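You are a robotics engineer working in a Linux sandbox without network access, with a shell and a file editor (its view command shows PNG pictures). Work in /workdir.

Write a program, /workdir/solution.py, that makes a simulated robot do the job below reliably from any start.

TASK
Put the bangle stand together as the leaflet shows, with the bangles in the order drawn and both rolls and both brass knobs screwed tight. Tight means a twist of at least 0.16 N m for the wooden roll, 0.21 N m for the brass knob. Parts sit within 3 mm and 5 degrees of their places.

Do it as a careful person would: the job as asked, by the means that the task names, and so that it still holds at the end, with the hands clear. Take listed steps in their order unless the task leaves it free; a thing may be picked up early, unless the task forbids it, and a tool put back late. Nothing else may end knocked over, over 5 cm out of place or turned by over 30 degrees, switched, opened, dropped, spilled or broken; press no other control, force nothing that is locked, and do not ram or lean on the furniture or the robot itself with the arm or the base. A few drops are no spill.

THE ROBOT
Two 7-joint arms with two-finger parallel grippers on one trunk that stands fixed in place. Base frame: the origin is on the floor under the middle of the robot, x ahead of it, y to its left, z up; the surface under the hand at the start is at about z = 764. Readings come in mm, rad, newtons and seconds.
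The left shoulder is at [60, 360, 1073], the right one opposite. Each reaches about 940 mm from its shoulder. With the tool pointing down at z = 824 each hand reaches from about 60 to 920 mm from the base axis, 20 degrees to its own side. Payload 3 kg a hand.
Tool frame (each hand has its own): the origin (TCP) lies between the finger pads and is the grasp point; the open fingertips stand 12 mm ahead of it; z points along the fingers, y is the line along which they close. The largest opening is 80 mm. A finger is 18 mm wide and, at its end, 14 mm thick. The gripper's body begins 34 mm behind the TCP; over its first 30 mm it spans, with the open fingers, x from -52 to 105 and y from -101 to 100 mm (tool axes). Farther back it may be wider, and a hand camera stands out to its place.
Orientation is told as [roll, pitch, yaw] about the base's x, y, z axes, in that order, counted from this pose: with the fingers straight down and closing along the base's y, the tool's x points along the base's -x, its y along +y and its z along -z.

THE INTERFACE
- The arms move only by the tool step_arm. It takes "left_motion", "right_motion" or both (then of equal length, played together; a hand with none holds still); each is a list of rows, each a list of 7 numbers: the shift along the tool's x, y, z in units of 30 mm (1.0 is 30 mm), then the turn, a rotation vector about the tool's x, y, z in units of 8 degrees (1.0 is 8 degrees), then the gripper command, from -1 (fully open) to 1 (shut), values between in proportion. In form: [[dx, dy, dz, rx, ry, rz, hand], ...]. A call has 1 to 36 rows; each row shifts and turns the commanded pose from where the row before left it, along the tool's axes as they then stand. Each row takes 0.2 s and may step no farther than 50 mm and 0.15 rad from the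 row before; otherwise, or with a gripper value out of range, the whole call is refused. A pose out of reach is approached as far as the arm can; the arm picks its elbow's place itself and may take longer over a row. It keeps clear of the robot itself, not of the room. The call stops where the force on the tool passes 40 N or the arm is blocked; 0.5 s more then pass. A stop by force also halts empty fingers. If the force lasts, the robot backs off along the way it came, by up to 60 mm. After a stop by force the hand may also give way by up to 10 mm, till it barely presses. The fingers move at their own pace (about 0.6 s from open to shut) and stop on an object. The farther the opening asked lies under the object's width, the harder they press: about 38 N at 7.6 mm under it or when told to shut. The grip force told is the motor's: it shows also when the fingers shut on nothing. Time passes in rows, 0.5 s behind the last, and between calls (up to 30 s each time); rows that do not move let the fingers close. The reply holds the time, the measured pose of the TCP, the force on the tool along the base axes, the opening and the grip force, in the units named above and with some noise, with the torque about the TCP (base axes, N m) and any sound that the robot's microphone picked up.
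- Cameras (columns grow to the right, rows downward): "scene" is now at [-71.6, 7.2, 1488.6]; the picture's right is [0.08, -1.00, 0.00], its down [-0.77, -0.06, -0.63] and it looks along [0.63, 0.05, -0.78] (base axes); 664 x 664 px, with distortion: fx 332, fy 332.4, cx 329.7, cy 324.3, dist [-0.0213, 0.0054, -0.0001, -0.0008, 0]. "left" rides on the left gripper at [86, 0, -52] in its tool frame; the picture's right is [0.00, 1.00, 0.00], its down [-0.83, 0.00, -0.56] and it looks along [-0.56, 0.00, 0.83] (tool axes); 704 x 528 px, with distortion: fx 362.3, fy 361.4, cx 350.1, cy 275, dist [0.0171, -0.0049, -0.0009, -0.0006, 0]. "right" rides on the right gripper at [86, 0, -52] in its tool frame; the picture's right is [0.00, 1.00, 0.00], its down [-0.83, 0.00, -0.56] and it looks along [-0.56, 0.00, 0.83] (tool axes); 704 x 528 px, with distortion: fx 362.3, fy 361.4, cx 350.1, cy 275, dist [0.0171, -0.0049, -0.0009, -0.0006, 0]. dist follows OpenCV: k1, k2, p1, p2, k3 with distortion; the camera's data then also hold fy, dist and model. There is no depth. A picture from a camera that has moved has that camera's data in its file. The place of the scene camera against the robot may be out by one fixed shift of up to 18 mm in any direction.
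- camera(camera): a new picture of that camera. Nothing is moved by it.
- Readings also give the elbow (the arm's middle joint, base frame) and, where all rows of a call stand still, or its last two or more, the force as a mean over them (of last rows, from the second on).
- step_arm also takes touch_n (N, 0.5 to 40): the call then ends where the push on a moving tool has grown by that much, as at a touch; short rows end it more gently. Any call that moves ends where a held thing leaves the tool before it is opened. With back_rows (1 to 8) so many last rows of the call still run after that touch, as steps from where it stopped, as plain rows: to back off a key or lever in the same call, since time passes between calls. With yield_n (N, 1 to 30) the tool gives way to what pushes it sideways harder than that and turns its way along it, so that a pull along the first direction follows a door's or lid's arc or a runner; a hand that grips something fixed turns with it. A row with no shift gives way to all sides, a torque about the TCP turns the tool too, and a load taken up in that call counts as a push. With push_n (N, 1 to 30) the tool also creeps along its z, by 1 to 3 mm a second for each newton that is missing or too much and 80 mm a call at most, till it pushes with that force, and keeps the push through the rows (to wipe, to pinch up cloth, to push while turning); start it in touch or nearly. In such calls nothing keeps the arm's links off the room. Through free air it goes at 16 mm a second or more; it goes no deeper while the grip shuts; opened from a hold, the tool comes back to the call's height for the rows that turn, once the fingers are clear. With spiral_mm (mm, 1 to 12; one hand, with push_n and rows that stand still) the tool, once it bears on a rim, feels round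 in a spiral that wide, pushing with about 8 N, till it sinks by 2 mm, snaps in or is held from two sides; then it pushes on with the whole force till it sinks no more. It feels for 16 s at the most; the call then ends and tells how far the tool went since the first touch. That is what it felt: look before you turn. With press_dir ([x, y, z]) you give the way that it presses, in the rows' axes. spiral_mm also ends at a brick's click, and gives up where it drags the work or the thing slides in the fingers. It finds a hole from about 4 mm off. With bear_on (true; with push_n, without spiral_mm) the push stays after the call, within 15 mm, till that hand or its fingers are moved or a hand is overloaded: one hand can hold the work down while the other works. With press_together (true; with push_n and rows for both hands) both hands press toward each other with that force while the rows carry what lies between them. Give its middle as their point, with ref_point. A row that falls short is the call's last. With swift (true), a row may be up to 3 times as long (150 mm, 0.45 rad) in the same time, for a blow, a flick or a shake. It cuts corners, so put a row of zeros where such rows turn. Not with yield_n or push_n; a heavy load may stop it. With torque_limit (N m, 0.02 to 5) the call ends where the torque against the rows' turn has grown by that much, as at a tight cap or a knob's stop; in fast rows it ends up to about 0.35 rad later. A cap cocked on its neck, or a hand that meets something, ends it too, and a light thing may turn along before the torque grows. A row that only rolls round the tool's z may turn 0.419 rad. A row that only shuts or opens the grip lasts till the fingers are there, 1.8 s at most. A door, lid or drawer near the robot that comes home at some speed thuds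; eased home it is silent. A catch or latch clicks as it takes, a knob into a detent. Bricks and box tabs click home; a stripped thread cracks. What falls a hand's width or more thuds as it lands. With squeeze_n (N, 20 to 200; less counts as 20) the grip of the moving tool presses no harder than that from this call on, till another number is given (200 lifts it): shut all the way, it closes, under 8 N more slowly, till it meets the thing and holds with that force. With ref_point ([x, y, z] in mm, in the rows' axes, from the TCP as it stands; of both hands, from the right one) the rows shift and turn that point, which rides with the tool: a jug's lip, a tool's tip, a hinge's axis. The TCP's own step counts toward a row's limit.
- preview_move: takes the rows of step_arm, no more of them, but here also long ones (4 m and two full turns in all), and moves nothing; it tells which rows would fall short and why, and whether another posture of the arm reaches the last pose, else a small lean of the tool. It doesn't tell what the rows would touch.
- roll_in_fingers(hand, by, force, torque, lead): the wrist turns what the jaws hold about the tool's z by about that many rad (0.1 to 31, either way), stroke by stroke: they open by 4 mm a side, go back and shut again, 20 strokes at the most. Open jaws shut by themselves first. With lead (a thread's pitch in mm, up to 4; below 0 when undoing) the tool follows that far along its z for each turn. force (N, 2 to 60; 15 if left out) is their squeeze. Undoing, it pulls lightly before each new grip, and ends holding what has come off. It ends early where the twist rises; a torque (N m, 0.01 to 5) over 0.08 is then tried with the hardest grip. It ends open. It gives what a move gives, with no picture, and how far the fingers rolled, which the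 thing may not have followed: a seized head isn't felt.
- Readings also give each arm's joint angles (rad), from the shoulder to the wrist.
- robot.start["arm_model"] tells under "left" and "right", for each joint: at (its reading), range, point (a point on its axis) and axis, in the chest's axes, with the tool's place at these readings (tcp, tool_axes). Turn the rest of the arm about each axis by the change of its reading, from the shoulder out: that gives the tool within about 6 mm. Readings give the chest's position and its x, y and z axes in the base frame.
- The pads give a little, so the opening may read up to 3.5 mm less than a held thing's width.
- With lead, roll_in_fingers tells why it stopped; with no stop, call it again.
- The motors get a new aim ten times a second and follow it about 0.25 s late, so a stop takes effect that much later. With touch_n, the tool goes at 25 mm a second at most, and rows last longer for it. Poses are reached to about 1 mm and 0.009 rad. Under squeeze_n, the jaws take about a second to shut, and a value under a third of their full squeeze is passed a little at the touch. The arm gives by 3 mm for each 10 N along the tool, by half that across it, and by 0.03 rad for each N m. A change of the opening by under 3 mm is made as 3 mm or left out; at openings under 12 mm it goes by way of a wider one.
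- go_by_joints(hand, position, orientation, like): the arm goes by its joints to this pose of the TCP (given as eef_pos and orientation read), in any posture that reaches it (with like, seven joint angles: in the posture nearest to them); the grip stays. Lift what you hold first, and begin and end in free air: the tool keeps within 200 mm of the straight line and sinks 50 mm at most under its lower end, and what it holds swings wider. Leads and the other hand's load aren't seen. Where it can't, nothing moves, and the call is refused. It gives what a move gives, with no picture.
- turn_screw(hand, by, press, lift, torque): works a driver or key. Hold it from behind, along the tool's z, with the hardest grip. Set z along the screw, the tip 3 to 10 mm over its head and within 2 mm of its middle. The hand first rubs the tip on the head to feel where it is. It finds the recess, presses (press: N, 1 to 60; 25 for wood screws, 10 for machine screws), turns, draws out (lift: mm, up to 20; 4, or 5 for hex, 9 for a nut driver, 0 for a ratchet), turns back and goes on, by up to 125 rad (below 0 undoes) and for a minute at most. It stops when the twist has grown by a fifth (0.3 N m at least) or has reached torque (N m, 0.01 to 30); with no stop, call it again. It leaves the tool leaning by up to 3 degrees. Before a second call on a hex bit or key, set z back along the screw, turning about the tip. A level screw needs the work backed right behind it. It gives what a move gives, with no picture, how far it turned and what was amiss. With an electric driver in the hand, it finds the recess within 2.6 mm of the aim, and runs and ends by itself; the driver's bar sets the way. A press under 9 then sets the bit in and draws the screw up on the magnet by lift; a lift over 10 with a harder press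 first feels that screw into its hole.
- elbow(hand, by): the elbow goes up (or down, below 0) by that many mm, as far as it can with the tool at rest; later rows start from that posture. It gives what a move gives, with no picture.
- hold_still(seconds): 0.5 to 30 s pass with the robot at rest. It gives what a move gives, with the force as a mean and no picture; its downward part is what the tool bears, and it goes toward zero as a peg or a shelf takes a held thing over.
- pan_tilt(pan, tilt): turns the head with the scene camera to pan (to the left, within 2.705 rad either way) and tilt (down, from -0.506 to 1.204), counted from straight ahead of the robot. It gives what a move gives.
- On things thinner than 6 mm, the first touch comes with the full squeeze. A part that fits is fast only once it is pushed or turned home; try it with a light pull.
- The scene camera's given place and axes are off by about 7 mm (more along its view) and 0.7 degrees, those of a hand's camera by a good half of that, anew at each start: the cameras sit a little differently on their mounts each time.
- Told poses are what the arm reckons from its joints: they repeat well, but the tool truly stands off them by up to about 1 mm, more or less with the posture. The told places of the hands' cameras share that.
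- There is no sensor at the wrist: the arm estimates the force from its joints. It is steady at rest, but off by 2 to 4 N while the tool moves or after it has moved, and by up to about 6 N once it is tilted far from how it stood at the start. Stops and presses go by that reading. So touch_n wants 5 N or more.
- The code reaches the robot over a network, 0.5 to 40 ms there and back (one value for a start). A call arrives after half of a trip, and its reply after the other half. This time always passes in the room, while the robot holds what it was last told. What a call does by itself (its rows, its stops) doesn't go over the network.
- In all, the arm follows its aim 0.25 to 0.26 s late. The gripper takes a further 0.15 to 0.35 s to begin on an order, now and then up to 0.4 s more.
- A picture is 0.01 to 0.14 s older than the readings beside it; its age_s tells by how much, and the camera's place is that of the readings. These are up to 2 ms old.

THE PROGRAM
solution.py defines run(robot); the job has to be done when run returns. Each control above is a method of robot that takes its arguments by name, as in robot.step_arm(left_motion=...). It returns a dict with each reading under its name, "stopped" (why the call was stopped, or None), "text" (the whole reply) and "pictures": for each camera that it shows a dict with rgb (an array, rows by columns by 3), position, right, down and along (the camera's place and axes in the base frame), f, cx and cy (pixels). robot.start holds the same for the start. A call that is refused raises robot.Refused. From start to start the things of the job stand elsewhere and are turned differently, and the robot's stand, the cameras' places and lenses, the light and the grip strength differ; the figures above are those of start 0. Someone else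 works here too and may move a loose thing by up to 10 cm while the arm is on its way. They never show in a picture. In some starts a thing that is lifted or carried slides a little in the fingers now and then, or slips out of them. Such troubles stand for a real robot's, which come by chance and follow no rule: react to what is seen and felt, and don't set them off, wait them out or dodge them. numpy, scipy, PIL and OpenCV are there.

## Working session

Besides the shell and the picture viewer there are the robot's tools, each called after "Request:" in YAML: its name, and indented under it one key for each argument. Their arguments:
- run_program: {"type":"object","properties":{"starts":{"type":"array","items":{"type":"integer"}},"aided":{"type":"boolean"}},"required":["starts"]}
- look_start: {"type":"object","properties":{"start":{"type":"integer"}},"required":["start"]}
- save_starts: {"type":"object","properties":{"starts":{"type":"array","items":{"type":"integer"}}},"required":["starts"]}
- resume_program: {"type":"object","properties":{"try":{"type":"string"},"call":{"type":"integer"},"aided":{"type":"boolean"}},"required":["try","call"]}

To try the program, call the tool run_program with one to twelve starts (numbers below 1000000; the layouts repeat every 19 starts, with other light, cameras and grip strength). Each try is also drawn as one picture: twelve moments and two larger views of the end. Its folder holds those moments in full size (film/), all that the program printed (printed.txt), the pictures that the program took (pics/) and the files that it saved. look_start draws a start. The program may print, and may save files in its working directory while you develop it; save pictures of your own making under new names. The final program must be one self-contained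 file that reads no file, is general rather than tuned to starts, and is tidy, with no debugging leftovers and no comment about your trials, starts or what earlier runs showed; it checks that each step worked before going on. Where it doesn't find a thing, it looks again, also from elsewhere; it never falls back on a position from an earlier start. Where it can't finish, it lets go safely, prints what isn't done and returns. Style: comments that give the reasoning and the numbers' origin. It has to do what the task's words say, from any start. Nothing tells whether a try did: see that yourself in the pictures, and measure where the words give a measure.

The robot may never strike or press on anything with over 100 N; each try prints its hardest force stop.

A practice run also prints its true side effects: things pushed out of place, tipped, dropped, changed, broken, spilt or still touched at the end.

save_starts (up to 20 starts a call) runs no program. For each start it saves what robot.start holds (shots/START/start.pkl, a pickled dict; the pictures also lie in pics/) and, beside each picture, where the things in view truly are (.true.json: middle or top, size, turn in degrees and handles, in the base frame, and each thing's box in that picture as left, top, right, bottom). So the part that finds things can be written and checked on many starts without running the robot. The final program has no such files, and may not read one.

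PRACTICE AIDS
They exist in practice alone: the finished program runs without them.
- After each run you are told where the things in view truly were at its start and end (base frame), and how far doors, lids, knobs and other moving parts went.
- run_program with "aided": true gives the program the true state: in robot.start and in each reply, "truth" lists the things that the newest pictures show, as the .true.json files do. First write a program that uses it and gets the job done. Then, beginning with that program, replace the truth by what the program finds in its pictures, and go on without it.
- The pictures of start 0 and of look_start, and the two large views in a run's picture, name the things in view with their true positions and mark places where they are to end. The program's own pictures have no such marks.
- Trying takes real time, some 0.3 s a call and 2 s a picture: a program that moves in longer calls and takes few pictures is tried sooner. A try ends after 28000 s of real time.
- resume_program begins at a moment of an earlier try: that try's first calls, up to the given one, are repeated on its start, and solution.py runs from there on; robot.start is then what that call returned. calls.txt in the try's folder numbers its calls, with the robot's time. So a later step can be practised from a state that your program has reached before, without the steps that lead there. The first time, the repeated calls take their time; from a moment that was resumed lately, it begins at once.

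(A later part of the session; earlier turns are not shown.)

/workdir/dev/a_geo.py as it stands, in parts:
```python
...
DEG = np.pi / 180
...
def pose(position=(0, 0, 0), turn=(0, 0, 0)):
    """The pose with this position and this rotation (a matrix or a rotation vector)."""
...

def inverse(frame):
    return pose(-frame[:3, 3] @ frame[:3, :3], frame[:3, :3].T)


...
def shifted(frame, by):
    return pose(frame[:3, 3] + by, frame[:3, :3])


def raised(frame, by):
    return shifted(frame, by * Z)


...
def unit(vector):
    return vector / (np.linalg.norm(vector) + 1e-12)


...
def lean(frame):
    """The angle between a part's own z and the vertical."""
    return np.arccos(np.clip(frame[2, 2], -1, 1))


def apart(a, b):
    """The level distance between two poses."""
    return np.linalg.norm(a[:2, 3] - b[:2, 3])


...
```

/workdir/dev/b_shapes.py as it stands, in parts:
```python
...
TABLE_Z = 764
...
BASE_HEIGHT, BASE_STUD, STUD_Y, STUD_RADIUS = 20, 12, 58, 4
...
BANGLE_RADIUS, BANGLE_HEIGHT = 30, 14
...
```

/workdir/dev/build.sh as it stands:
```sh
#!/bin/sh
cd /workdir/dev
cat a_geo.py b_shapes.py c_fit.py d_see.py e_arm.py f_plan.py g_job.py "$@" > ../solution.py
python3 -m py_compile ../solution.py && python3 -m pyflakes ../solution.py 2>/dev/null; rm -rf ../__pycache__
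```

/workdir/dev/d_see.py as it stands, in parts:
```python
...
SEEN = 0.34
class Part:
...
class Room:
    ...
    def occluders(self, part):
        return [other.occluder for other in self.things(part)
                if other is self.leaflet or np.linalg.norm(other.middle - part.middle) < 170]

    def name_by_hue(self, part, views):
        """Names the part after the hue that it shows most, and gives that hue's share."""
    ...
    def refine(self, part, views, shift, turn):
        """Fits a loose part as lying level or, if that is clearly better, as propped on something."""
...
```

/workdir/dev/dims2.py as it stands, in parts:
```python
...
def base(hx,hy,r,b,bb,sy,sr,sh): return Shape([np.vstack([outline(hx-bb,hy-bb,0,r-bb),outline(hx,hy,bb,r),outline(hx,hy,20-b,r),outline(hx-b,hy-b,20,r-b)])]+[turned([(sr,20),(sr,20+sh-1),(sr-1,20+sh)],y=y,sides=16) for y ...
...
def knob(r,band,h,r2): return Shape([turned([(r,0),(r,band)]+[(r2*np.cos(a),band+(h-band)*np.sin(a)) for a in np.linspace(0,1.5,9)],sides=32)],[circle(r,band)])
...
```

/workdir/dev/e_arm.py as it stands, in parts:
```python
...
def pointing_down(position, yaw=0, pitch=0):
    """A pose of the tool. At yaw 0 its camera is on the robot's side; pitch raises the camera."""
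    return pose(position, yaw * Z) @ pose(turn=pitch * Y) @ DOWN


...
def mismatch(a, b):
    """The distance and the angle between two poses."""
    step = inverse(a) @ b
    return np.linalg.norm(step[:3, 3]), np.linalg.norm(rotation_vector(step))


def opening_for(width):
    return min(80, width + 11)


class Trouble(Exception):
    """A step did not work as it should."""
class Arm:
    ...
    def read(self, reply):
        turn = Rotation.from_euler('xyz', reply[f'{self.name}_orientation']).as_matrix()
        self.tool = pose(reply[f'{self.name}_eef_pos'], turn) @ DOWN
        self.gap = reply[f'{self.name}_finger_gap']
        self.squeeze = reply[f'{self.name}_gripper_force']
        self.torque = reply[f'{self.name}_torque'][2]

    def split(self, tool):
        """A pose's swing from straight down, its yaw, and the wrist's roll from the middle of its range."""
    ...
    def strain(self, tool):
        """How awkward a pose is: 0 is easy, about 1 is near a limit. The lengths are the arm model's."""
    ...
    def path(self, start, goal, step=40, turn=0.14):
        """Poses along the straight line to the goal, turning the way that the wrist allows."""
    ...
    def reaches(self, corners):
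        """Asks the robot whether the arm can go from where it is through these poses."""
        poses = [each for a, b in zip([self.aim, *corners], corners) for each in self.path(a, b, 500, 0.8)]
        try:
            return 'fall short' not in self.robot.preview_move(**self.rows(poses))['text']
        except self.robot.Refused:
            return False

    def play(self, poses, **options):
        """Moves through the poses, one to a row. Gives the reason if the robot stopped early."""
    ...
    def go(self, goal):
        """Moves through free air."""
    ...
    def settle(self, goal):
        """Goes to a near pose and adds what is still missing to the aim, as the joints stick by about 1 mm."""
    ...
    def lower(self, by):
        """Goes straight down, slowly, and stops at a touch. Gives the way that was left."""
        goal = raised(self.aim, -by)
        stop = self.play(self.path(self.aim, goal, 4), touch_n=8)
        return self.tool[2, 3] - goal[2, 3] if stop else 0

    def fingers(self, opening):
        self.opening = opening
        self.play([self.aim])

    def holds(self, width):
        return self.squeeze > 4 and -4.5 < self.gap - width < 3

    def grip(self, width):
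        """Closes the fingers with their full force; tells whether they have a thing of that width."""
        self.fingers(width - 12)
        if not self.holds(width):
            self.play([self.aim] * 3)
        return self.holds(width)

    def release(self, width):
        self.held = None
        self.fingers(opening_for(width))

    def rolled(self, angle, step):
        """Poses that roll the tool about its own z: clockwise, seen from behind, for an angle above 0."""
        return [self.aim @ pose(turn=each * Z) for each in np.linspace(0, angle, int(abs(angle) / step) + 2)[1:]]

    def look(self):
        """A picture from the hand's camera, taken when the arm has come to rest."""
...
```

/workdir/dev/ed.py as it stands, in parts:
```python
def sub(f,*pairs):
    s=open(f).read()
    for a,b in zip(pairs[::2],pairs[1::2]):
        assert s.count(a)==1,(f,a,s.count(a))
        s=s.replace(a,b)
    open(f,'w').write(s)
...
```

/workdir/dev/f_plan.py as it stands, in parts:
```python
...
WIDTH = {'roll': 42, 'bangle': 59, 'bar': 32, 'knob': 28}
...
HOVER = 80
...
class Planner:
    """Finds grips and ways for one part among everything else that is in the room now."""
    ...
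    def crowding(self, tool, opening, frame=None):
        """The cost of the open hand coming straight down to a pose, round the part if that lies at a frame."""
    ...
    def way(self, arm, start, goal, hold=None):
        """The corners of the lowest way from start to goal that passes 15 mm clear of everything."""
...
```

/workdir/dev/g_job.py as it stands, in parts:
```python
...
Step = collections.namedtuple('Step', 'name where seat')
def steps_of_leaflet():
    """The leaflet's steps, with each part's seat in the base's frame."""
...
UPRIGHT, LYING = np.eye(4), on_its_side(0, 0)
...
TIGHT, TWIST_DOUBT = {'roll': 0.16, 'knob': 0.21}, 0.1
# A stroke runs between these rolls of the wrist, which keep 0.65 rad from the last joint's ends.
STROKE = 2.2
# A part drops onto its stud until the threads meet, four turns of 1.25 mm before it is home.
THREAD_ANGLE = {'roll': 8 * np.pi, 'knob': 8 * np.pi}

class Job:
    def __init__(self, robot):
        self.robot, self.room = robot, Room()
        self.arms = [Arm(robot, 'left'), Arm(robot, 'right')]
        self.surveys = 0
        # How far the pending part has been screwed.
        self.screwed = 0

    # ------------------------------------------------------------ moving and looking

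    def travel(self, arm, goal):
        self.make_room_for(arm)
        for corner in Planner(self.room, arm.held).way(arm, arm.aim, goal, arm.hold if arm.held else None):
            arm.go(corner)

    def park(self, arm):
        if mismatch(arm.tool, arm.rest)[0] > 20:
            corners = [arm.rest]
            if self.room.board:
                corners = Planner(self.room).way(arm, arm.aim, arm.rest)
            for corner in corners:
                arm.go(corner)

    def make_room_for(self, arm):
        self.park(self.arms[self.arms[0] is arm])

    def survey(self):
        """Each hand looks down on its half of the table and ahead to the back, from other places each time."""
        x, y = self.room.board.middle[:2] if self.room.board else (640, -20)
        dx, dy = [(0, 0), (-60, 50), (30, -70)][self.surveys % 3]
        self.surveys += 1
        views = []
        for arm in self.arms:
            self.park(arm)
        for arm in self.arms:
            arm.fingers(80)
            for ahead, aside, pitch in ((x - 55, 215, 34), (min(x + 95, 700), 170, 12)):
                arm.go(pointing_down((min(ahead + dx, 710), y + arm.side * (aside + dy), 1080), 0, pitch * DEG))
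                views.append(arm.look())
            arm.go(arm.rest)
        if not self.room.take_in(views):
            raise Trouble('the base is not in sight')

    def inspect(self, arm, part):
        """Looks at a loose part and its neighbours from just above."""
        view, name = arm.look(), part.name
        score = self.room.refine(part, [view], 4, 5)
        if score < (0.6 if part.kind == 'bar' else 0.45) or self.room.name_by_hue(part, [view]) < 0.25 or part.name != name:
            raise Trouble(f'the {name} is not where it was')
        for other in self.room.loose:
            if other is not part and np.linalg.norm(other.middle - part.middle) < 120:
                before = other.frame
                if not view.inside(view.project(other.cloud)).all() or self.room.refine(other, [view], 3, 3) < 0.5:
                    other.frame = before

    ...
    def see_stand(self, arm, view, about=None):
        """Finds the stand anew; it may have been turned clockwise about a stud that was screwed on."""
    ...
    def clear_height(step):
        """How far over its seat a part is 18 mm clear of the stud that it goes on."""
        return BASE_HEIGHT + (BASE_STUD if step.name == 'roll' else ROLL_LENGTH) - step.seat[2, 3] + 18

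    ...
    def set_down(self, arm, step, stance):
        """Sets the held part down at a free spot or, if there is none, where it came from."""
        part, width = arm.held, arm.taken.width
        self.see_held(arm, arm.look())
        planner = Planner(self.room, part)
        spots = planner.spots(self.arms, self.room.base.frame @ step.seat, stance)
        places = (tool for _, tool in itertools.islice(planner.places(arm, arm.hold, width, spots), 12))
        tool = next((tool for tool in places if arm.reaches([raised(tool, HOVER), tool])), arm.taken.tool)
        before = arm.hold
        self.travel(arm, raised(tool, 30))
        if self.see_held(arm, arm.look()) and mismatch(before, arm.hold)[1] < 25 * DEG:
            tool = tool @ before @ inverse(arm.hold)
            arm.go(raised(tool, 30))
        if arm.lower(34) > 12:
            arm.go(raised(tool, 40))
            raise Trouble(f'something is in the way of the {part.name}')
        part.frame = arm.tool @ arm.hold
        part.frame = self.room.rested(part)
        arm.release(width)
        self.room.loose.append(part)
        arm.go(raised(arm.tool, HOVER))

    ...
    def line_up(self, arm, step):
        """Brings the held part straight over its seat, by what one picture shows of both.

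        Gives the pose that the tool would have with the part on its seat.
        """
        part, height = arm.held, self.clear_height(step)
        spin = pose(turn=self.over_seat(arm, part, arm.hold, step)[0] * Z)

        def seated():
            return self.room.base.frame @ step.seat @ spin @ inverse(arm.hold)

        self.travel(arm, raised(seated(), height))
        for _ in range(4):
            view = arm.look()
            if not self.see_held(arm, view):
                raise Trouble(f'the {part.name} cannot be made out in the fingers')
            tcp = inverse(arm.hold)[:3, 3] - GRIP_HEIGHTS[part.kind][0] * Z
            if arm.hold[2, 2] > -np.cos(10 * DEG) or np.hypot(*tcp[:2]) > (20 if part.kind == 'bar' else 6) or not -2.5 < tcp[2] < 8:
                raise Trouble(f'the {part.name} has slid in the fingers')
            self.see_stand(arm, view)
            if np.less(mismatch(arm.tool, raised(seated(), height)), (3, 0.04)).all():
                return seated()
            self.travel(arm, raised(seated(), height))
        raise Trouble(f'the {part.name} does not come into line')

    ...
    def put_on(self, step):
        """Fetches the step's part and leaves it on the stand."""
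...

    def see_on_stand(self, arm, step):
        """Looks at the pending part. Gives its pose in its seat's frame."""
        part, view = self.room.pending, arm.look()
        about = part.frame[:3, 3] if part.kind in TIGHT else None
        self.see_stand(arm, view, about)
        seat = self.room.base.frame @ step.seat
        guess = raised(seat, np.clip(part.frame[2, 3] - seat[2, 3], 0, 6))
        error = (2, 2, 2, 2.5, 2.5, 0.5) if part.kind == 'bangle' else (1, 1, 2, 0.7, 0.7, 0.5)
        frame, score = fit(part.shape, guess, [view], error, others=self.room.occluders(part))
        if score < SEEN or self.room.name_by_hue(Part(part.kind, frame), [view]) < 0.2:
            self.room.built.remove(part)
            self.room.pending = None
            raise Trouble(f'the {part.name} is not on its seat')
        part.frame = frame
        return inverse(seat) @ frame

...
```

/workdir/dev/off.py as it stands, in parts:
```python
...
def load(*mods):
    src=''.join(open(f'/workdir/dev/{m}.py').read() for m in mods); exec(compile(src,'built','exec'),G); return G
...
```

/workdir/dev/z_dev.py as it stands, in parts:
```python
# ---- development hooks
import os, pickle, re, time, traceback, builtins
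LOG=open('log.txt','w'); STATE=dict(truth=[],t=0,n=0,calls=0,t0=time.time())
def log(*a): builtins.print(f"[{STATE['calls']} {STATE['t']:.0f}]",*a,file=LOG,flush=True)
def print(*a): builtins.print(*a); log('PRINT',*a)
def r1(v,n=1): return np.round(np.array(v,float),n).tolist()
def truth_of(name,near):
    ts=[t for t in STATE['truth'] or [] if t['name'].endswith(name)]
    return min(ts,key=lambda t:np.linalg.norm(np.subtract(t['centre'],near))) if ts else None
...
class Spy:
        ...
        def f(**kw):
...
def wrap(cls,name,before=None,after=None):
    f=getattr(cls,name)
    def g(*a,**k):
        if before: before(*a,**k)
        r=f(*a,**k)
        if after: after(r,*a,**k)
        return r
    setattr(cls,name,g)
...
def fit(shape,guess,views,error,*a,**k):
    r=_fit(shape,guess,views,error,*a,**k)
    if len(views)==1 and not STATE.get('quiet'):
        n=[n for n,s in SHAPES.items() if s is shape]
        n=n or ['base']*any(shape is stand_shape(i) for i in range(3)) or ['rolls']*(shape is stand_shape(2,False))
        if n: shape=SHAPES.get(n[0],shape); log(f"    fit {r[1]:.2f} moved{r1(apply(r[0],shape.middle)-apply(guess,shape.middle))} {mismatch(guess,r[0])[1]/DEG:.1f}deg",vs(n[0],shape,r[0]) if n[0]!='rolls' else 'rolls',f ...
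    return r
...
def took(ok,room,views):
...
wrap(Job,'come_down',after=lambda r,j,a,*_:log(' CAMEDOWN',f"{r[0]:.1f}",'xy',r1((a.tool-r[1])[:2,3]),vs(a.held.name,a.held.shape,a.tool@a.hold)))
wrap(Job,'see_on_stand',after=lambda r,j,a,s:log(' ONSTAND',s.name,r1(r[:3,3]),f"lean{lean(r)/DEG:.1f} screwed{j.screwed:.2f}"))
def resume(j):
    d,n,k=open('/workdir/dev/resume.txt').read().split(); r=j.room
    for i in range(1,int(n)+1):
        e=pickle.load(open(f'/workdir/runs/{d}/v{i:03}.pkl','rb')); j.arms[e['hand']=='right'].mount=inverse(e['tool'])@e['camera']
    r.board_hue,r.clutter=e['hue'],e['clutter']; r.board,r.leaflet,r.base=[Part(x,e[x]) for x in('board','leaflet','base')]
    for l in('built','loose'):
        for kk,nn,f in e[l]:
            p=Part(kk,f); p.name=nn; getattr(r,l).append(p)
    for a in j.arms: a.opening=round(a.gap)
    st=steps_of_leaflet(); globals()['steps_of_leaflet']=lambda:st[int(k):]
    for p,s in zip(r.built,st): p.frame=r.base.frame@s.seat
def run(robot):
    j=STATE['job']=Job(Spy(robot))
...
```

```bash
cd /workdir/dev; python3 - <<'E'
import pickle,numpy as np
for n in (10,30,50,60,66,70,73,80,95):
    try: e=pickle.load(open(f'/workdir/runs/011_start23/v{n:03}.pkl','rb'))
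    except: continue
    B=e['base'][:3,:3]; print(n,np.abs(B.T@B-np.eye(3)).max())
E
cat /tmp/d3.py; cat t14.py
```

```text
10 2.220446049250313e-16
30 7.454259431938226e-12
50 3.0532230521629344e-08
60 1.9540647882010376e-06
66 0.00012506847810067612
70 0.0020031284691097717
73 0.008038608690726923
80 0.032576546357678815
95 0.29517384888581133
import sys; sys.path.insert(0,'/workdir/dev'); A=sys.argv[1:]; sys.argv=['',0,0]
exec(open('/workdir/dev/t14.py').read())
import collections
D='/workdir/runs/009_start'+A[0]; j=Job(Fake()); j.survey(); r=j.room
p=min([p for p in r.loose if p.kind==A[1]],key=lambda p:np.linalg.norm(p.middle[:2]-np.float64(A[2:4]))); print(p.middle,p.frame[:3,2].round(2),p.frame[:3,1].round(2))
pl=Planner(r,p); rows=[]
names=['f','f','f2','f2','f3','f3','body','cable','cam','wrist']
for c,t,f in pl.grips(p.frame):
    boxes=hand_boxes(opening_for(p)); st=min((max(a.strain(t),a.strain(raised(t,HOVER))),a.name[0],a.strain(t)) for a in j.arms)
    ds={}
    for n,cl in [('clutter',r.clutter)]+[(o.name,o.cloud) for o in r.things(p)]:
        for k,b in enumerate(boxes):
            d=min(box_distance(apply(inverse(raised(t,u)),cl),b[None]) for u in (0,12,28,50))
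            if d<3: ds[n+':'+names[k]]=min(round(float(d)),ds.get(n+':'+names[k],9))
    rows.append((min(list(ds.values())+[25,pl.headroom(t,boxes)]),st,tool_s(j.arms[st[1]=='r'],t),ds,pl.headroom(t,boxes).round()))
rows.sort(key=lambda x:-x[0]); print(len(rows))
for x in rows[:6]: print(x[2:],np.round(x[1][0],1))
print('reachable')
for x in [x for x in rows if x[1][2]<9][:8]: print(x[2:],np.round(x[1][0],1))
# offline planner test with an ideal robot and no pictures
from off import *
g=load('a_geo','b_shapes','c_fit','d_see','e_arm','f_plan','g_job'); globals().update({k:v for k,v in g.items() if not k.startswith('__')})
class Fake:
    class Refused(Exception): pass
    def __init__(s):
        s.T={'left':pointing_down((620,248,1047)),'right':pointing_down((614,-240,1042))}; s.gap={'left':80,'right':80}; s.sq={'left':0,'right':0}; s.n=0; s.rows=0; s.start=s.rep()
    def rep(s,stop=None):
        r={'stopped':stop,'text':'ok'}
        for h,T in s.T.items():
            r[h+'_eef_pos']=T[:3,3]; r[h+'_orientation']=Rotation.from_matrix((T@inverse(DOWN))[:3,:3]).as_euler('xyz'); r[h+'_finger_gap']=s.gap[h]; r[h+'_gripper_force']=s.sq[h]; r[h+'_torque']=[0,0,0]
        return r
    def step_arm(s,**k):
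        h='left' if 'left_motion' in k else 'right'; s.n+=1
        assert 1<=len(k[h+'_motion'])<=36
        for r in k[h+'_motion']:
            r=np.array(r); s.rows+=1
            assert np.linalg.norm(r[:3])*30<=50,r
            a=np.linalg.norm(r[3:6])*8*DEG
            assert a<=0.15 or (a<=0.419 and np.abs(r[:5]).max()<1e-9),r
            s.T[h]=s.T[h]@pose(r[:3]*30,r[3:6]*8*DEG); s.gap[h]=(1-r[6])*40
        return s.rep()
    def preview_move(s,**k): return {'text':'ok'}
def r1(v,n=0): return np.round(np.array(v,float),n).tolist()
def tool_s(arm,T):
    sw,yaw,roll=arm.split(T); return f"{arm.name[0]}{r1(T[:3,3])} sw{r1(sw[:2]/DEG,0)} roll{roll:.1f} st{arm.strain(T):.1f}"
Arm.look=lambda s:None
Arm.holds=lambda s,p:True
Job.inspect=lambda *a:None
Job.see_held=lambda *a:True
Job.see_stand=lambda *a:None
Job.tighten=lambda *a:None
Job.see_on_stand=lambda *a:np.eye(4)
def survey(j):
    d=pickle.load(open(D+'/room.pk','rb')); r=j.room
    if r.board: raise SystemExit('trouble')
    for a in j.arms: a.go(a.rest)
    r.board,r.leaflet,r.base=[Part(k,d[k]) for k in('board','leaflet','base')]; r.clutter=d['clutter']
    for k,n,f in d['loose']:
        p=Part(k,f); p.name=n; r.loose.append(p)
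Job.survey=survey
_take=Job.take
def take(j,arm,part,tool):
    grip,tool=tool,tool.tool
    print('  take',part.name,r1(part.middle),f'L{lean(part.frame)/DEG:.0f}',tool_s(arm,tool),grip[2:4],f'cpu{time.process_time()-t0:.0f}'); _take(j,arm,part,grip)
Job.take=take
_sd=Job.set_down
def sd(j,arm,step,st):
    _sd(j,arm,step,st); p=j.room.loose[-1]; print('    set',r1(p.middle),f'L{lean(p.frame)/DEG:.0f}',tool_s(arm,raised(arm.tool,-HOVER)))
Job.set_down=sd
for D in sorted(glob.glob('/workdir/runs/009_*'))[int(sys.argv[1]):int(sys.argv[2])]:
    print(D); t0=time.process_time(); f=Fake()
    try: Job(f).run()
    except SystemExit as e: print(e)
    print('calls',f.n,'rows',f.rows,f'cpu {time.process_time()-t0:.0f}',flush=True)
```

```bash
cd /workdir/dev; mkdir -p old2; cp [a-g]_*.py z_dev.py old2/; cat ed.py; python3 - <<'E'
from ed import *
sub('a_geo.py','''def inverse(frame):
    return pose(-frame[:3, 3] @ frame[:3, :3], frame[:3, :3].T)
''','''def inverse(frame):
    return np.linalg.inv(frame)
''')
sub('g_job.py','''THREAD_ANGLE = {'roll': 8 * np.pi, 'knob': 8 * np.pi}''','''THREAD_ANGLE = {'roll': 8 * np.pi, 'knob': 12 * np.pi}
# To pinch bangles on the stand the hand leans 56 degrees and stops 10 mm short of their axis: the
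# palm is then 5 mm off the roll, the cable box level with the base's top, the camera over the knob.
PINCH = pointing_down((-10, 0, 3.5), np.pi, 56 * DEG)
STAND_OFF = shifted(PINCH, (-100, 0, 25))''',
'''# A part drops onto its stud until the threads meet, four turns of 1.25 mm before it is home.''',
'''# A part drops onto its stud until the threads meet: four turns before it is home for a roll, six for a knob.''',
'''        self.screwed = 0

''','''        self.screwed = 0
        # Where the base stood at first, and a part that was let go on the stand but not seen there.
        self.home = self.missed = None

''',
'''            raise Trouble('the base is not in sight')
''','''            raise Trouble('the base is not in sight')
        if self.home is None or apart(self.home, self.room.base.frame) > 40:
            self.home = self.room.base.frame
''',
'''        view, name = arm.look(), part.name
        score = self.room.refine(part, [view], 4, 5)
        if score < (0.6 if part.kind == 'bar' else 0.45) or self.room.name_by_hue(part, [view]) < 0.25 or part.name != name:
            raise Trouble(f'the {name} is not where it was')
''','''        view, name, before = arm.look(), part.name, part.frame
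        # A lying part may have rolled a little.
        for shift in (4, 11):
            part.frame = before
            if (self.room.refine(part, [view], shift, 5) > (0.6 if part.kind == 'bar' else 0.45)
                    and self.room.name_by_hue(part, [view]) > 0.25 and part.name == name):
                break
        else:
            raise Trouble(f'the {name} is not where it was')
''',
'''        arm.release(width)
        self.room.loose.append(part)
''','''        if stance is LYING:
            # Fingers that stay close for a moment keep the part from rolling away.
            arm.release(width - 8)
            arm.wait()
        arm.release(width)
        self.room.loose.append(part)
''',
'''        self.travel(arm, raised(seated(), height))
        for _ in range(4):
            view = arm.look()
''','''        def lookout():
            # Straight over its seat the bar would hide both studs from the camera.
            return raised(seated(), height) @ pose(-40 * X * (part.kind == 'bar'))

        for _ in range(4):
            self.travel(arm, lookout())
            view = arm.look()
''','''            if np.less(mismatch(arm.tool, raised(seated(), height)), (3, 0.04)).all():
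                return seated()
            self.travel(arm, raised(seated(), height))
''','''            if np.less(mismatch(arm.tool, lookout()), (3, 0.04)).all():
                return seated()
''')
s=open('g_job.py').read()
a=s.index('    def see_on_stand(')
s=s[:a]+'''    def see_seated(self, part, seat, view):
        """Finds a part of the stand near its seat. Gives its pose in the seat's frame, or None."""
        seat = self.room.base.frame @ seat
        guess = raised(seat, np.clip(part.frame[2, 3] - seat[2, 3], 0, 6))
        # A bangle can only lie flat on what is under it, but up to 5.5 mm off the axis.
        error = (2.5, 2.5, 0.3, 0.1, 0.1, 0.1) if part.kind == 'bangle' else (1, 1, 2, 0.7, 0.7, 0.5)
        frame, score = fit(part.shape, guess, [view], error, others=self.room.occluders(part))
        if score < SEEN:
            return None
        part.frame = frame
        return inverse(seat) @ frame

    def see_pending(self, arm, step):
        """Looks at the pending part, if need be also from farther back. Gives its pose in its seat's frame."""
        part, start = self.room.pending, arm.aim
        for aside in (0, 30, -30):
            if aside:
                arm.go(raised(start, 30))
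                arm.go(raised(start, 30) @ pose(aside * Y))
            view = arm.look()
            self.see_stand(arm, view, part.frame[:3, 3] if part.kind in TIGHT else None)
            place = self.see_seated(part, step.seat, view)
            if place is not None and self.room.name_by_hue(Part(part.kind, part.frame), [view]) > 0.2:
                if aside:
                    arm.go(raised(start, 30))
                    arm.go(start)
                return place
        self.room.built.remove(part)
        self.missed, self.room.pending = part, None
        raise Trouble(f'the {part.name} is not on its seat')

    def arm_for(self, place):
        """The arm that is at a place already, or else the one that reaches it more easily."""
        return min(self.arms, key=lambda arm: arm.strain(arm.upright(place, 0)) - (apart(arm.tool, pose(place)) < 30))

    # ------------------------------------------------------------ screwing

    def stroke(self, arm, kind):
        """Turns the gripped part as far as the wrist goes, slowly near the thread's end, and opens the fingers.

        If it met resistance, gives the torque reading of the open hand, else None. That reading drifts
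        as the arm moves, so the twist has to be counted from a zero taken in the same pose.
        """
        start, stop = arm.split(arm.tool)[2], None
        fast = min(start + STROKE, THREAD_ANGLE[kind] - 0.6 - self.screwed)
        if fast > 0.1:
            stop = arm.play(arm.rolled(fast, 0.41), push_n=15, torque_limit=0.3)
        for _ in range(4):
            left = arm.split(arm.tool)[2] + STROKE
            if not stop and left > 0.3:
                stop = arm.play(arm.rolled(min(left, 1.4), 0.04), push_n=18, torque_limit=0.3)
        self.screwed += start - arm.split(arm.tool)[2]
        arm.release(WIDTH[kind])
        if not stop:
            return None
        arm.wait()
        return arm.torque

    def twist(self, arm, kind, zero):
        """Twists the gripped part against its stop, a little at a time, and gives the twist that it took.

        The hand presses the stand onto the board, where friction holds it up to about 0.55 N m.
        Beyond that the whole stand turns along, so the thread cannot be stripped.
        """
        for _ in range(8):
            arm.play(arm.rolled(0.03, 1) * 4, push_n=20)
            self.screwed += 0.03
            if arm.torque - zero > TIGHT[kind] + 1.5 * TWIST_DOUBT:
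                break
        twist = arm.torque
        arm.release(WIDTH[kind])
        arm.wait()
        return twist - (zero + arm.torque) / 2

    def tighten(self, step):
        """Screws the pending part home, stroke by stroke, looking at it before each new grip."""
        part, twist, zero = self.room.pending, 0, None
        width, grip_height = WIDTH[part.kind], SCREW_HEIGHT[part.kind]
        arm = self.arm_for(part.frame[:3, 3] + grip_height * Z)
        if apart(arm.tool, part.frame) > 8:
            arm.fingers(opening_for(width))
            self.travel(arm, arm.upright(part.frame[:3, 3] + (grip_height + 50) * Z, STROKE))
        for _ in range(22):
            tight, roll = twist >= TIGHT[part.kind] + TWIST_DOUBT, arm.split(arm.tool)[2]
            arm.go(arm.upright([*arm.tool[:2, 3], max(arm.tool[2, 3], part.frame[2, 3] + grip_height + 10)], roll))
            if not tight and zero is None and roll < STROKE - 0.3:
                arm.play(arm.rolled(roll - STROKE, 0.41))
            place = self.see_pending(arm, step)
            if tight:
                if place[2, 3] > 2.5:
                    raise Trouble(f'the {part.name} is stuck above its seat')
                print(f'The {step.where} {part.name} took a twist of {twist:.2f} N m.')
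                return
            arm.go(arm.upright(part.frame[:3, 3] + (grip_height - min(place[2, 3], 0)) * Z, arm.split(arm.tool)[2]))
            if not arm.grip(width):
                arm.release(width)
                raise Trouble(f'the fingers did not get the {part.name} on its stud')
            if zero is None:
                # The strokes make the stand creep; drawing it back bit by bit keeps it in its place.
                back = (self.home @ step.seat - part.frame)[:3, 3] * [1, 1, 0]
                if np.linalg.norm(back) > 5:
                    arm.play([shifted(arm.aim, 4 * unit(back))])
                zero = self.stroke(arm, part.kind)
            else:
                twist, zero = self.twist(arm, part.kind, zero), None
        raise Trouble(f'the {part.name} does not get tight')

    # ------------------------------------------------------------ centring the bangles

    def pinch_frame(self, step, layer, angle):
        """The frame on a roll's axis between a bangle and its neighbour, x along the hand's way to it."""
        height = BASE_HEIGHT + max(layer, 1) * BANGLE_HEIGHT
        return self.room.base.frame @ pose([*step.seat[:2, 3], height], -np.sign(step.seat[1, 3]) * angle * DEG * Z)

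    def plan_pinch(self, step, angles):
        """The arm and the angle, one of those given, for coming at a roll's bangles."""
        planner, options = Planner(self.room), []
        for (number, angle), arm in itertools.product(enumerate(angles), self.arms):
            frame = self.pinch_frame(step, 0, angle)
            cost = (number / 4 + max(arm.strain(frame @ PINCH), arm.strain(frame @ STAND_OFF))
                    + min(planner.crowding(frame @ STAND_OFF, 80), 9) + mismatch(arm.tool, frame @ STAND_OFF)[0] / 1500)
            options.append((cost, arm, angle))
        for cost, arm, angle in sorted(options, key=lambda each: each[0]):
            frame = self.pinch_frame(step, 0, angle)
            if cost < np.inf:
                self.make_room_for(arm)
                if arm.reaches([raised(arm.aim, 60), raised(frame @ STAND_OFF, 60), frame @ STAND_OFF, frame @ PINCH]):
                    return arm, angle
        raise Trouble(f'no arm reaches round the {step.where} bangles')

    def pinch(self, arm, frame):
        """Closes the fingers evenly round the roll's axis, which centres the bangles between them."""
        near = shifted(frame @ PINCH, -14 * frame[:3, 0])
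        arm.go(raised(frame @ STAND_OFF, -12))
        try:
            arm.settle(near)
            blocked = arm.play(arm.path(arm.aim, shifted(arm.aim, 14 * frame[:3, 0]), 4), touch_n=8)
            if not blocked:
                arm.settle(frame @ PINCH)
            if blocked or not arm.grip(WIDTH['bangle']):
                raise Trouble('the fingers did not get round the bangles')
        finally:
            arm.fingers(80)
            arm.go(near)
            arm.go(frame @ STAND_OFF)

    def centre(self, step):
        """Looks at the bangles on a roll from the front and from the side, and centres those that lie aside."""
        stack = [(part, done.seat) for part, done in zip(self.room.built, steps_of_leaflet())
                 if part.kind == 'bangle' and done.where == step.where]
        for angles in ((0, 15, 30), (90, 105, 75)):
            arm, angle = self.plan_pinch(step, angles)
            self.travel(arm, self.pinch_frame(step, 0, angle) @ STAND_OFF)
            arm.fingers(80)
            pinched = []
            for _ in range(len(stack) + 2):
                view = arm.look()
                self.see_stand(arm, view)
                across = self.room.base.frame[:3, :3].T @ arm.tool[:3, 1]
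                places = [self.see_seated(part, seat, view) for part, seat in stack[::-1]][::-1]
                offsets = [np.inf if place is None else abs(place[:3, 3] @ across) for place in places]
                # 1.2 mm each way is well within the 3 mm allowed; one pinch leaves less than that.
                aside = [layer for layer, offset in enumerate(offsets)
                         if offset > (1.2, 2, np.inf)[min(pinched.count(max(layer, 1)), 2)]]
                if not aside:
                    break
                pinched.append(max(aside[0], 1))
                self.pinch(arm, self.pinch_frame(step, aside[0], angle))
                for part, seat in stack:
                    part.frame = self.room.base.frame @ seat
            if max(offsets) > 3:
                print(f'The {step.where} bangles were pinched to the middle, but do not look it.')

    # ------------------------------------------------------------ the whole

    def do(self, step):
        if step.name == 'last look':
            return self.centre(step)
        if not self.room.pending:
            self.put_on(step)
        part = self.room.pending
        if part.kind in TIGHT:
            self.tighten(step)
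        else:
            above = (self.room.base.frame @ step.seat)[:3, 3] + (self.clear_height(step) + 5) * Z
            arm = self.arm_for(above)
            self.travel(arm, pose([*arm.tool[:2, 3], above[2]], arm.tool[:3, :3])
                        if apart(arm.tool, pose(above)) < 25 else arm.upright(above, 0))
            if self.see_pending(arm, step)[2, 3] > 2.5:
                raise Trouble(f'the {part.name} is stuck above its seat')
            if part.kind == 'bangle':
                self.centre(step)
        part.frame, self.room.pending = self.room.base.frame @ step.seat, None

    def empty_hands(self, step):
        for arm in self.arms:
            if arm.held:
                upright = (arm.tool @ arm.hold)[2, 2] > 0.7 or arm.held.kind in ('bangle', 'bar')
                self.set_down(arm, step, UPRIGHT if upright else LYING)
            elif arm.squeeze > 4:
                arm.fingers(80)

    def start_afresh(self, steps):
        """Empties the hands and finds everything anew."""
        self.empty_hands(steps[0])
        self.survey()
        part, self.missed = self.missed, None
        if part:
            # A part that was not seen on its seat but lies nowhere else must be there after all.
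            part.frame = self.room.base.frame @ steps[0].seat
            self.room.loose = [other for other in self.room.loose if apart(other.frame, part.frame) > 10]
            if sum(other.name == part.name for other in self.room.loose) < sum(step.name == part.name for step in steps):
                self.room.built.append(part)
                self.room.pending = part

    def leave(self, steps):
        """Sets down what is still in a hand and takes the hands out of the way."""
        try:
            if steps:
                self.empty_hands(steps[0])
        except Trouble as trouble:
            print(f'Letting go where the hand is, as {trouble}.')
        for arm in self.arms:
            try:
                if arm.held:
                    arm.lower(arm.tool[2, 3] - TABLE_Z)
                    arm.release(arm.taken.width)
                    arm.go(raised(arm.tool, HOVER))
                self.park(arm)
            except Trouble as trouble:
                print(f'The {arm.name} hand is not at rest, as {trouble}.')

    def run(self):
        steps, failures, fresh = steps_of_leaflet(), 0, False
        steps += [Step('last look', step.where, step.seat) for step in steps[-2:]]
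        while steps and failures < 7:
            try:
                if not fresh:
                    self.start_afresh(steps)
                    fresh = True
                self.do(steps[0])
                steps, failures = steps[1:], 0
            except Trouble as trouble:
                print(f'Trying again, as {trouble}.')
                failures, fresh = failures + 1, False
        self.leave(steps)
        if steps:
            print('Not done:', ', '.join(f'{step.where} {step.name}' for step in steps))


def run(robot):
    Job(robot).run()
'''
open('g_job.py','w').write(s)
sub('g_job.py','''            corners = [arm.rest]
''','''            corners = [raised(arm.aim, max(0, arm.rest[2, 3] - arm.aim[2, 3])), arm.rest]
''','''# A stroke runs between''','''# The fingers sink by up to 3 mm under the push; from this height they touch neither stud nor bar.
SCREW_HEIGHT = {'roll': 60.5, 'knob': 17}
# A stroke runs between''')
sub('e_arm.py','''    def holds(self, width):''','''    def wait(self):
        self.play([self.aim] * 4)

    def holds(self, width):''','''            self.play([self.aim] * 3)
''','''            self.wait()
''')
sub('z_dev.py',"wrap(Job,'see_on_stand',after=lambda r,j,a,s:log(' ONSTAND',s.name,r1(r[:3,3]),f\"lean{lean(r)/DEG:.1f} screwed{j.screwed:.2f}\"))",
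"""wrap(Job,'see_pending',after=lambda r,j,a,s:log(' ONSTAND',s.name,r1(r[:3,3]),f"lean{lean(r)/DEG:.1f} screwed{j.screwed:.2f}"))
def seated(r,j,p,seat,v):
    if p.kind!='bangle': return
    t=truth_of(p.name,p.middle); ro=truth_of('roll',p.middle)
    log('  SEATED',p.name,r if r is None else r1(r[:3,3]),'true',t and ro and r1(j.room.base.frame[:2,:2].T@np.subtract(t['centre'],ro['centre'])[:2]))
wrap(Job,'see_seated',after=seated)
wrap(Job,'plan_pinch',after=lambda r,j,s,a:log(' PINCHPLAN',r[0].name,r[1]))
wrap(Job,'pinch',before=lambda j,a,f:log(' PINCH',r1(f[:3,3])))
wrap(Job,'twist',after=lambda r,j,a,k,z:log(' TWIST',f'{r:.2f} zero {z}'))""",
"""    st=steps_of_leaflet(); globals()['steps_of_leaflet']=lambda:st[int(k):]
    for p,s in zip(r.built,st): p.frame=r.base.frame@s.seat
""","""    st=steps_of_leaflet(); u,_,vt=np.linalg.svd(r.base.frame[:3,:3]); r.base.frame[:3,:3]=u@vt; j.home=r.base.frame
    for p,s in zip(r.built,st): p.frame=r.base.frame@s.seat
    if len(r.built)>int(k): r.pending=r.built[-1]
    do,afresh=Job.do,Job.start_afresh; skip=[(s.name,s.where) for s in st[:int(k)]]
    Job.do=lambda j,s:None if (s.name,s.where) in skip else STATE.__setitem__('go',1) or (STATE['calls']<int(lim) or sys.exit('limit')) and do(j,s)
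    Job.start_afresh=lambda j,s:afresh(j,s) if STATE.get('go') else None
""","d,n,k=open(","d,n,k,lim=open(","import os, pickle,","import sys, os, pickle,")
E
./build.sh z_dev.py; grep -n 'ONSTAND red\|STEP red' ../runs/011_start26/log.txt; grep -n ' look ' ../runs/011_start26/log.txt | sed -n '38,44p'
```

```text
def sub(f,*pairs):
    s=open(f).read()
    for a,b in zip(pairs[::2],pairs[1::2]):
        assert s.count(a)==1,(f,a,s.count(a))
        s=s.replace(a,b)
    open(f,'w').write(s)
def cut(f,a,b,new):
    s=open(f).read(); assert s.count(a)==1,(f,a,s.count(a)); i=s.index(a); j=s.index(b,i+1) if b else len(s)
    open(f,'w').write(s[:i]+new+s[j:])
412:[297 498] STEP red bangle left real 1479
459:[328 534]  ONSTAND red bangle [4.2, -1.6, 1.1] lean0.4 screwed25.17
373:[273 463]   look 38 l[600.1, -136.4, 864.7] sw[0.0, -0.0] roll2.20
386:[282 477]   look 39 l[600.7, -136.4, 863.8] sw[0.0, -0.0] roll2.20
405:[297 498]   look 40 l[602.1, -137.0, 863.6] sw[-0.0, -0.0] roll-1.07
420:[305 509]   look 41 r[613.6, -253.7, 866.8] sw[-0.0, 0.0] roll-0.16
437:[315 522]   look 42 r[604.8, -20.8, 914.4] sw[0.0, -0.0] roll0.04
455:[328 534]   look 43 r[604.8, -20.3, 903.2] sw[-0.0, -0.0] roll0.04
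466:[332 537]   look 44 r[605.6, 109.1, 867.0] sw[0.0, 0.0] roll-0.68
```

```bash
cd /workdir/dev; echo "011_start26 43 2 150" > resume.txt; sed -n '326,329p' ../runs/011_start26/calls.txt
```

```text
326 533.6 s step_arm
327 534.3 s step_arm
328 534.3 s camera
329 534.8 s preview_move
```

Request:
resume_program:
  try: "011_start26"
  call: 328
  aided: true

```text
start 26: the program crashed; ended at 737 s after 156 calls; force stops 0; side effects: none; picture: runs/012_start26/film.png
truly, at the start (base frame, mm): bangle stand base middle [594.0, -73.0, 789.0], turned -89.0 degrees; top bar middle [737.0, -104.0, 779.0], turned 49.0 degrees; red bangle middle [613.0, -252.0, 780.0], turned -89.0 degrees; yellow bangle middle [513.0, 201.0, 780.0], turned -89.0 degrees; green bangle middle [530.0, -379.0, 780.0], turned -168.0 degrees; blue bangle middle [605.0, 108.0, 780.0], turned -89.0 degrees; white bangle middle [484.0, -250.0, 780.0], turned -103.0 degrees; purple bangle middle [608.0, 203.0, 780.0], turned -89.0 degrees; wooden roll middle [709.0, 49.0, 794.0], turned -141.0 degrees; wooden roll middle [769.0, -259.0, 794.0], turned -13.0 degrees; brass knob middle [698.0, 180.0, 783.0], turned -89.0 degrees; brass knob middle [709.0, -320.0, 783.0], turned -89.0 degrees; bangle stand kit board middle [629.0, -72.0, 768.0], turned -89.0 degrees; bangle stand leaflet middle [928.0, 19.0, 897.0], turned -88.0 degrees; rubber mallet middle [710.0, -550.0, 793.0], turned 6.0 degrees; right tool box catch middle [688.0, -727.0, 896.0], turned to 0.0 degrees (shut 0.0, open 100.0)
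truly, at the end (base frame, mm): bangle stand base middle [603.0, -54.0, 789.0], turned -92.0 degrees; top bar middle [740.0, -109.0, 779.0], turned 47.0 degrees; red bangle middle [604.0, 9.0, 800.0], turned -63.0 degrees; yellow bangle middle [513.0, 200.0, 780.0], turned -89.0 degrees; green bangle middle [530.0, -380.0, 780.0], turned -168.0 degrees; blue bangle middle [600.0, -110.0, 800.0], turned -46.0 degrees; white bangle middle [484.0, -251.0, 780.0], turned -103.0 degrees; purple bangle middle [608.0, 202.0, 780.0], turned -89.0 degrees; wooden roll middle [601.0, -112.0, 838.0], turned -86.0 degrees; wooden roll middle [604.0, 4.0, 838.0], turned 115.0 degrees; brass knob middle [699.0, 179.0, 783.0], turned -89.0 degrees; brass knob middle [710.0, -321.0, 783.0], turned -89.0 degrees; bangle stand kit board middle [629.0, -72.0, 768.0], turned -89.0 degrees; tape measure middle [970.0, -275.0, 797.0], turned -60.0 degrees; rubber mallet middle [710.0, -550.0, 793.0], turned 6.0 degrees; bangle stand leaflet middle [928.0, 19.0, 897.0], turned -88.0 degrees
truly, parts that move: right tool box catch turns from 0 (shut) to 100 (open) degrees: 0 at the start, 0 to 0 on the way, 0 at the end
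Trying again, as the fingers did not get round the bangles.
limit
```

```bash
cd /workdir; W=170 dev/lg 012_start26 0 70 'fit [0-9.]+ moved.* (rolls|bangle@)' | sed -E 's/fit ([0-9.]+) moved[^ ]* [0-9.]*deg/fit \1/' | head -110
```

```text
[0 0] STEP red bangle left real 1324
[1 535] . r 1 [604.9,-20.1,904.1] F [1.4,-0.1,-0.3] Tz -0.02 g 70.3 0.1 
[2 536] . r 1 [605.0,-20.2,904.0] F [1.4,0.0,-0.3] Tz -0.02 g 70.3 0.1 
[3 536] look 1 r[605.0,-20.2,904.0] sw[-0.0,-0.0] roll0.04
[3 536] fit 0.61 base@[602.7,-79.2,787.7] lean0.2 err[-0.3,0.8,-1.3] yaw-90.0 hd-0.5
[3 536] SEATED red bangle [4.4,-1.5,0.1] true [5.0,-1.0]
[3 536] ONSTAND red bangle [4.4,-1.5,0.1] lean0.0 screwed0.00
[4 536] PINCHPLAN right 30
[5 540] . r 14 [508.4,34.4,858.0] F [2.1,-2.9,2.2] Tz 0.23 g 70.3 0.1 
[6 541] . r 1 [507.9,34.6,834.9] F [0.7,-1.0,2.1] Tz 0.26 g 70.3 0.1 
[7 542] . r 1 [507.8,34.5,834.6] F [0.6,-1.3,2.1] Tz 0.31 g 80.0 0.1 
[8 542] . r 1 [507.8,34.5,834.7] F [0.7,-1.3,2.1] Tz 0.31 g 80.0 0.0 
[9 542] look 2 r[507.8,34.5,834.7] sw[-29.0,-48.0] roll-0.02
[9 542] fit 0.55 base@[604.4,-78.4,788.5] lean0.3 err[1.4,1.6,-0.5] yaw-90.0 hd-0.1
[9 542] SEATED red bangle [4.7,-1.5,0.1] true [5.0,-1.0]
[10 548] . r 25 [328.1,-479.4,1081.0] F [0.7,-2.3,-0.3] Tz -0.04 g 80.0 0.0 
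[11 549] . r 1 [330.4,-479.4,1080.0] F [0.2,-0.8,0.6] Tz 0.1 g 80.0 0.1 
[12 549] PINCHPLAN left 105
[13 553] . l 15 [629.7,87.0,834.5] F [0.6,-1.9,-0.1] Tz -0.38 g 52.9 0.0 
[14 554] . l 1 [630.1,86.7,834.7] F [0.8,-2.2,-0.3] Tz -0.4 g 80.0 0.1 
[15 555] . l 1 [630.1,86.7,834.7] F [0.7,-2.2,-0.2] Tz -0.4 g 80.0 0.1 
[16 555] look 3 l[630.1,86.7,834.7] sw[-54.0,15.0] roll1.39
[16 555] fit 0.63 base@[602.0,-80.9,788.3] lean0.1 err[-1.0,-0.9,-0.7] yaw-90.0 hd-0.7
[16 555] SEATED red bangle [4.5,-1.7,0.2] true [5.0,-0.9]
[16 555] PINCH [602.9,-22.1,806.6]
[17 556] . l 1 [631.6,83.8,822.1] F [1.1,-2.8,0.3] Tz -0.2 g 80.0 0.0 
[18 557] . l 2 [608.6,2.0,809.1] F [1.7,-1.5,0.0] Tz -0.33 g 80.0 0.0 
[19 557] . l 1 [609.2,0.2,810.0] F [1.5,-1.2,-0.1] Tz -0.25 g 80.0 0.1 
[20 558] . l 1 [609.5,1.6,809.9] F [1.4,-2.1,-0.8] Tz -0.29 g 80.0 0.1 
[21 559] . l 1 [609.1,0.6,809.9] F [1.4,-2.4,-0.6] Tz -0.25 g 80.0 0.0 
[22 560] . l 4 touch_n: 8 [605.4,-12.8,810.1] F [0.8,-1.9,0.2] Tz -0.16 g 80.0 0.0 
[23 561] . l 1 [604.6,-12.3,808.9] F [0.7,-2.7,0.9] Tz -0.16 g 80.0 0.1 
[24 562] . l 1 [605.7,-12.7,810.1] F [0.7,-3.0,0.3] Tz -0.23 g 80.0 0.0 
[25 563] . l 1 [605.6,-12.8,810.1] F [0.7,-3.0,0.5] Tz -0.24 g 57.1 38.3 
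[26 564] . l 1 [605.6,-12.8,810.1] F [0.8,-3.0,0.5] Tz -0.24 g 80.0 0.1 
[27 565] . l 1 [608.2,0.5,809.3] F [0.5,-3.3,-0.5] Tz -0.29 g 80.0 0.0 
[28 566] . l 2 [631.6,83.9,834.1] F [-0.1,-3.6,-1.6] Tz -0.19 g 80.0 0.1 
[29 566] . l 1 [631.7,84.3,834.1] F [-0.2,-3.7,-1.6] Tz -0.18 g 80.0 0.0 
[30 566] look 4 l[631.7,84.3,834.1] sw[-54.0,15.0] roll1.38
[30 566] fit 0.63 base@[602.6,-81.2,788.3] lean0.1 err[-0.4,-1.2,-0.7] yaw-90.0 hd-0.5
[30 566] SEATED red bangle [-0.7,-2.6,0.1] true [0.0,-2.0]
[30 566] DONE base@[602.8,-80.4,788.8] lean0.1 err[-0.2,-0.4,-0.2] yaw-90.0 | red bangle@[603.3,-22.4,799.7] lean0.1 err[0.3,1.6,-0.3] tilt0 yaw-62.0
[30 566] STEP blue bangle right real 1387
[31 570] . l 15 [329.9,479.5,1080.5] F [0.9,-3.0,-0.3] Tz -0.03 g 80.0 0.0 
[32 570] direct blue bangle [604.0,108.0,780.0] r[604.3,108.0,787.7] sw[0.0,0.0] roll-0.94
[33 571] . r 1 [330.5,-479.6,1080.4] F [-0.2,0.3,-1.4] Tz 0.11 g 69.9 0.0 
[34 575] . r 16 [604.2,108.1,877.3] F [2.6,-1.3,-1.9] Tz 0.0 g 69.9 0.1 
[35 576] . r 1 [604.3,108.0,866.3] F [0.4,-2.1,0.2] Tz 0.06 g 69.9 0.0 
[36 577] . r 1 [604.5,107.9,866.4] F [0.4,-2.2,0.0] Tz 0.06 g 69.9 0.0 
[37 577] look 5 r[604.5,107.9,866.4] sw[0.0,0.0] roll-0.94
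[37 577] fit 0.50 knob@[696.4,178.1,783.4] lean0.0 err[-2.6,-0.9,0.4] yaw-89.0 
[37 577] fit 0.15 knob@[696.1,179.0,782.9] lean180.0 err[-2.9,-0.0,-0.1] yaw-89.0 
[37 577] fit 0.52 knob@[696.4,178.1,783.7] lean3.4 err[-2.6,-0.9,0.7] yaw-89.0 
[37 577] fit 0.61 knob@[700.0,180.8,779.0] lean3.4 err[1.0,1.8,-4.0] yaw-89.0 
[38 577] direct blue bangle [604.0,107.0,778.0] r[604.3,106.9,787.5] sw[-0.0,0.0] roll-0.93
[39 578] . r 1 [605.1,106.9,866.4] F [0.3,-1.1,0.6] Tz 0.03 g 69.9 0.0 
[40 583] . r 21 touch_n: 8 [604.9,106.5,786.3] F [1.7,-0.9,0.5] Tz 0.25 g 69.9 0.2 
[41 584] . r 1 [604.9,106.4,786.2] F [1.6,-0.9,0.7] Tz 0.25 g 59.0 38.4 
[42 585] . r 2 [604.5,106.4,821.3] F [1.4,-0.3,-3.0] Tz -0.03 g 59.0 37.9 
[43 587] . r 4 [604.5,106.5,917.1] F [0.2,-2.8,-0.6] Tz 0.15 g 59.0 37.6 
[44 589] . r 9 [602.6,-138.2,917.4] F [1.8,-0.4,-0.2] Tz -0.01 g 59.0 37.9 
[45 590] . r 1 [602.9,-138.3,916.0] F [0.3,-1.1,-0.4] Tz -0.02 g 59.0 37.9 
[46 590] . r 1 [602.9,-138.4,916.0] F [0.2,-1.0,-0.4] Tz -0.02 g 59.0 38.3 
[47 590] look 6 r[602.9,-138.4,916.0] sw[-0.0,0.0] roll0.04
[47 590] held True tcp [0.6,0.4,14.9] tilt0.3
[47 590] fit 0.57 base@[603.2,-79.8,788.1] lean0.1 err[0.2,0.2,-0.9] yaw-90.0 hd-1.3
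[48 592] . r 1 [603.2,-138.2,899.8] F [0.5,-1.5,-1.3] Tz 0.15 g 59.0 37.8 
[49 592] . r 1 [601.6,-135.8,900.8] F [1.4,-0.6,-0.8] Tz 0.02 g 59.0 38.0 
[50 593] . r 1 [602.4,-137.9,899.3] F [1.6,0.0,-0.6] Tz 0.11 g 59.0 38.0 
[51 594] . r 1 [601.6,-137.4,900.9] F [0.0,1.1,-1.0] Tz 0.07 g 59.0 37.4 
[52 597] . r 13 touch_n: 8 [601.7,-137.6,852.4] F [0.2,-0.7,0.6] Tz 0.32 g 59.0 37.9 
[52 597] CAMEDOWN 45.1 xy [-0.4,-0.3] blue bangle@[601.5,-138.3,844.5] lean0.3 err[-0.5,-0.3,-1.5] yaw-52.0
[53 598] . r 1 [602.6,-137.7,851.6] F [0.6,-0.9,1.1] Tz 0.28 g 59.0 38.1 
[54 598] . r 1 [601.7,-136.3,852.6] F [1.4,-1.6,-0.7] Tz 0.21 g 59.0 38.0 
[55 599] . r 1 [602.7,-137.5,852.6] F [0.3,-2.0,-0.1] Tz 0.14 g 59.0 37.7 
[56 600] . r 1 [601.6,-137.5,851.3] F [1.8,-1.4,-0.9] Tz 0.09 g 59.0 38.4 
[57 601] . r 1 [601.6,-137.4,851.4] F [1.7,-1.4,-0.6] Tz 0.07 g 70.1 0.1 
[58 602] . r 1 [601.5,-137.7,862.8] F [1.4,-0.1,-1.0] Tz -0.06 g 70.1 0.1 
[59 602] . r 1 [601.7,-136.9,903.8] F [0.2,0.3,0.2] Tz 0.01 g 70.1 0.0 
[60 603] . r 1 [602.0,-137.4,903.7] F [0.5,1.0,0.3] Tz 0.0 g 70.1 0.1 
[61 603] look 7 r[602.0,-137.4,903.7] sw[0.0,1.0] roll0.03
[61 603] fit 0.50 base@[601.9,-79.6,787.5] lean0.2 err[-1.1,0.4,-1.5] yaw-90.0 hd-0.2
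[61 603] SEATED blue bangle [-0.1,3.7,0.1] true [-0.0,4.0]
[61 603] ONSTAND blue bangle [-0.1,3.7,0.1] lean0.0 screwed0.00
[62 606] . r 11 [330.7,-479.7,1079.6] F [0.0,-0.2,0.3] Tz 0.09 g 70.1 0.0 
[63 606] PINCHPLAN left 15
[64 613] . l 28 [493.6,-165.2,833.6] F [1.9,0.0,1.7] Tz -0.12 g 80.0 0.0 
[65 613] . l 1 [496.1,-165.9,834.6] F [1.6,-0.5,2.0] Tz 0.04 g 80.0 0.0 
[66 614] . l 1 [495.9,-166.0,834.5] F [1.5,-0.5,1.9] Tz 0.04 g 80.0 0.0 
[67 615] . l 1 [496.0,-166.0,834.5] F [1.7,-0.5,1.8] Tz 0.03 g 80.0 0.0 
[68 615] look 8 l[496.0,-166.0,834.5] sw[14.0,-54.0] roll-0.16
[68 615] fit 0.59 base@[604.0,-80.0,789.2] lean0.3 err[1.0,-0.0,0.2] yaw-90.0 hd-0.4
[68 615] SEATED blue bangle [-0.1,3.5,0.1] true [-0.0,4.0]
[68 615] PINCH [602.8,-138.4,807.5]
[69 616] . l 1 [496.9,-166.6,823.8] F [2.3,-0.9,0.9] Tz 0.03 g 80.0 0.2 
[70 618] . l 2 [579.7,-145.6,810.8] F [2.3,0.6,2.4] Tz -0.12 g 80.0 0.0 
```

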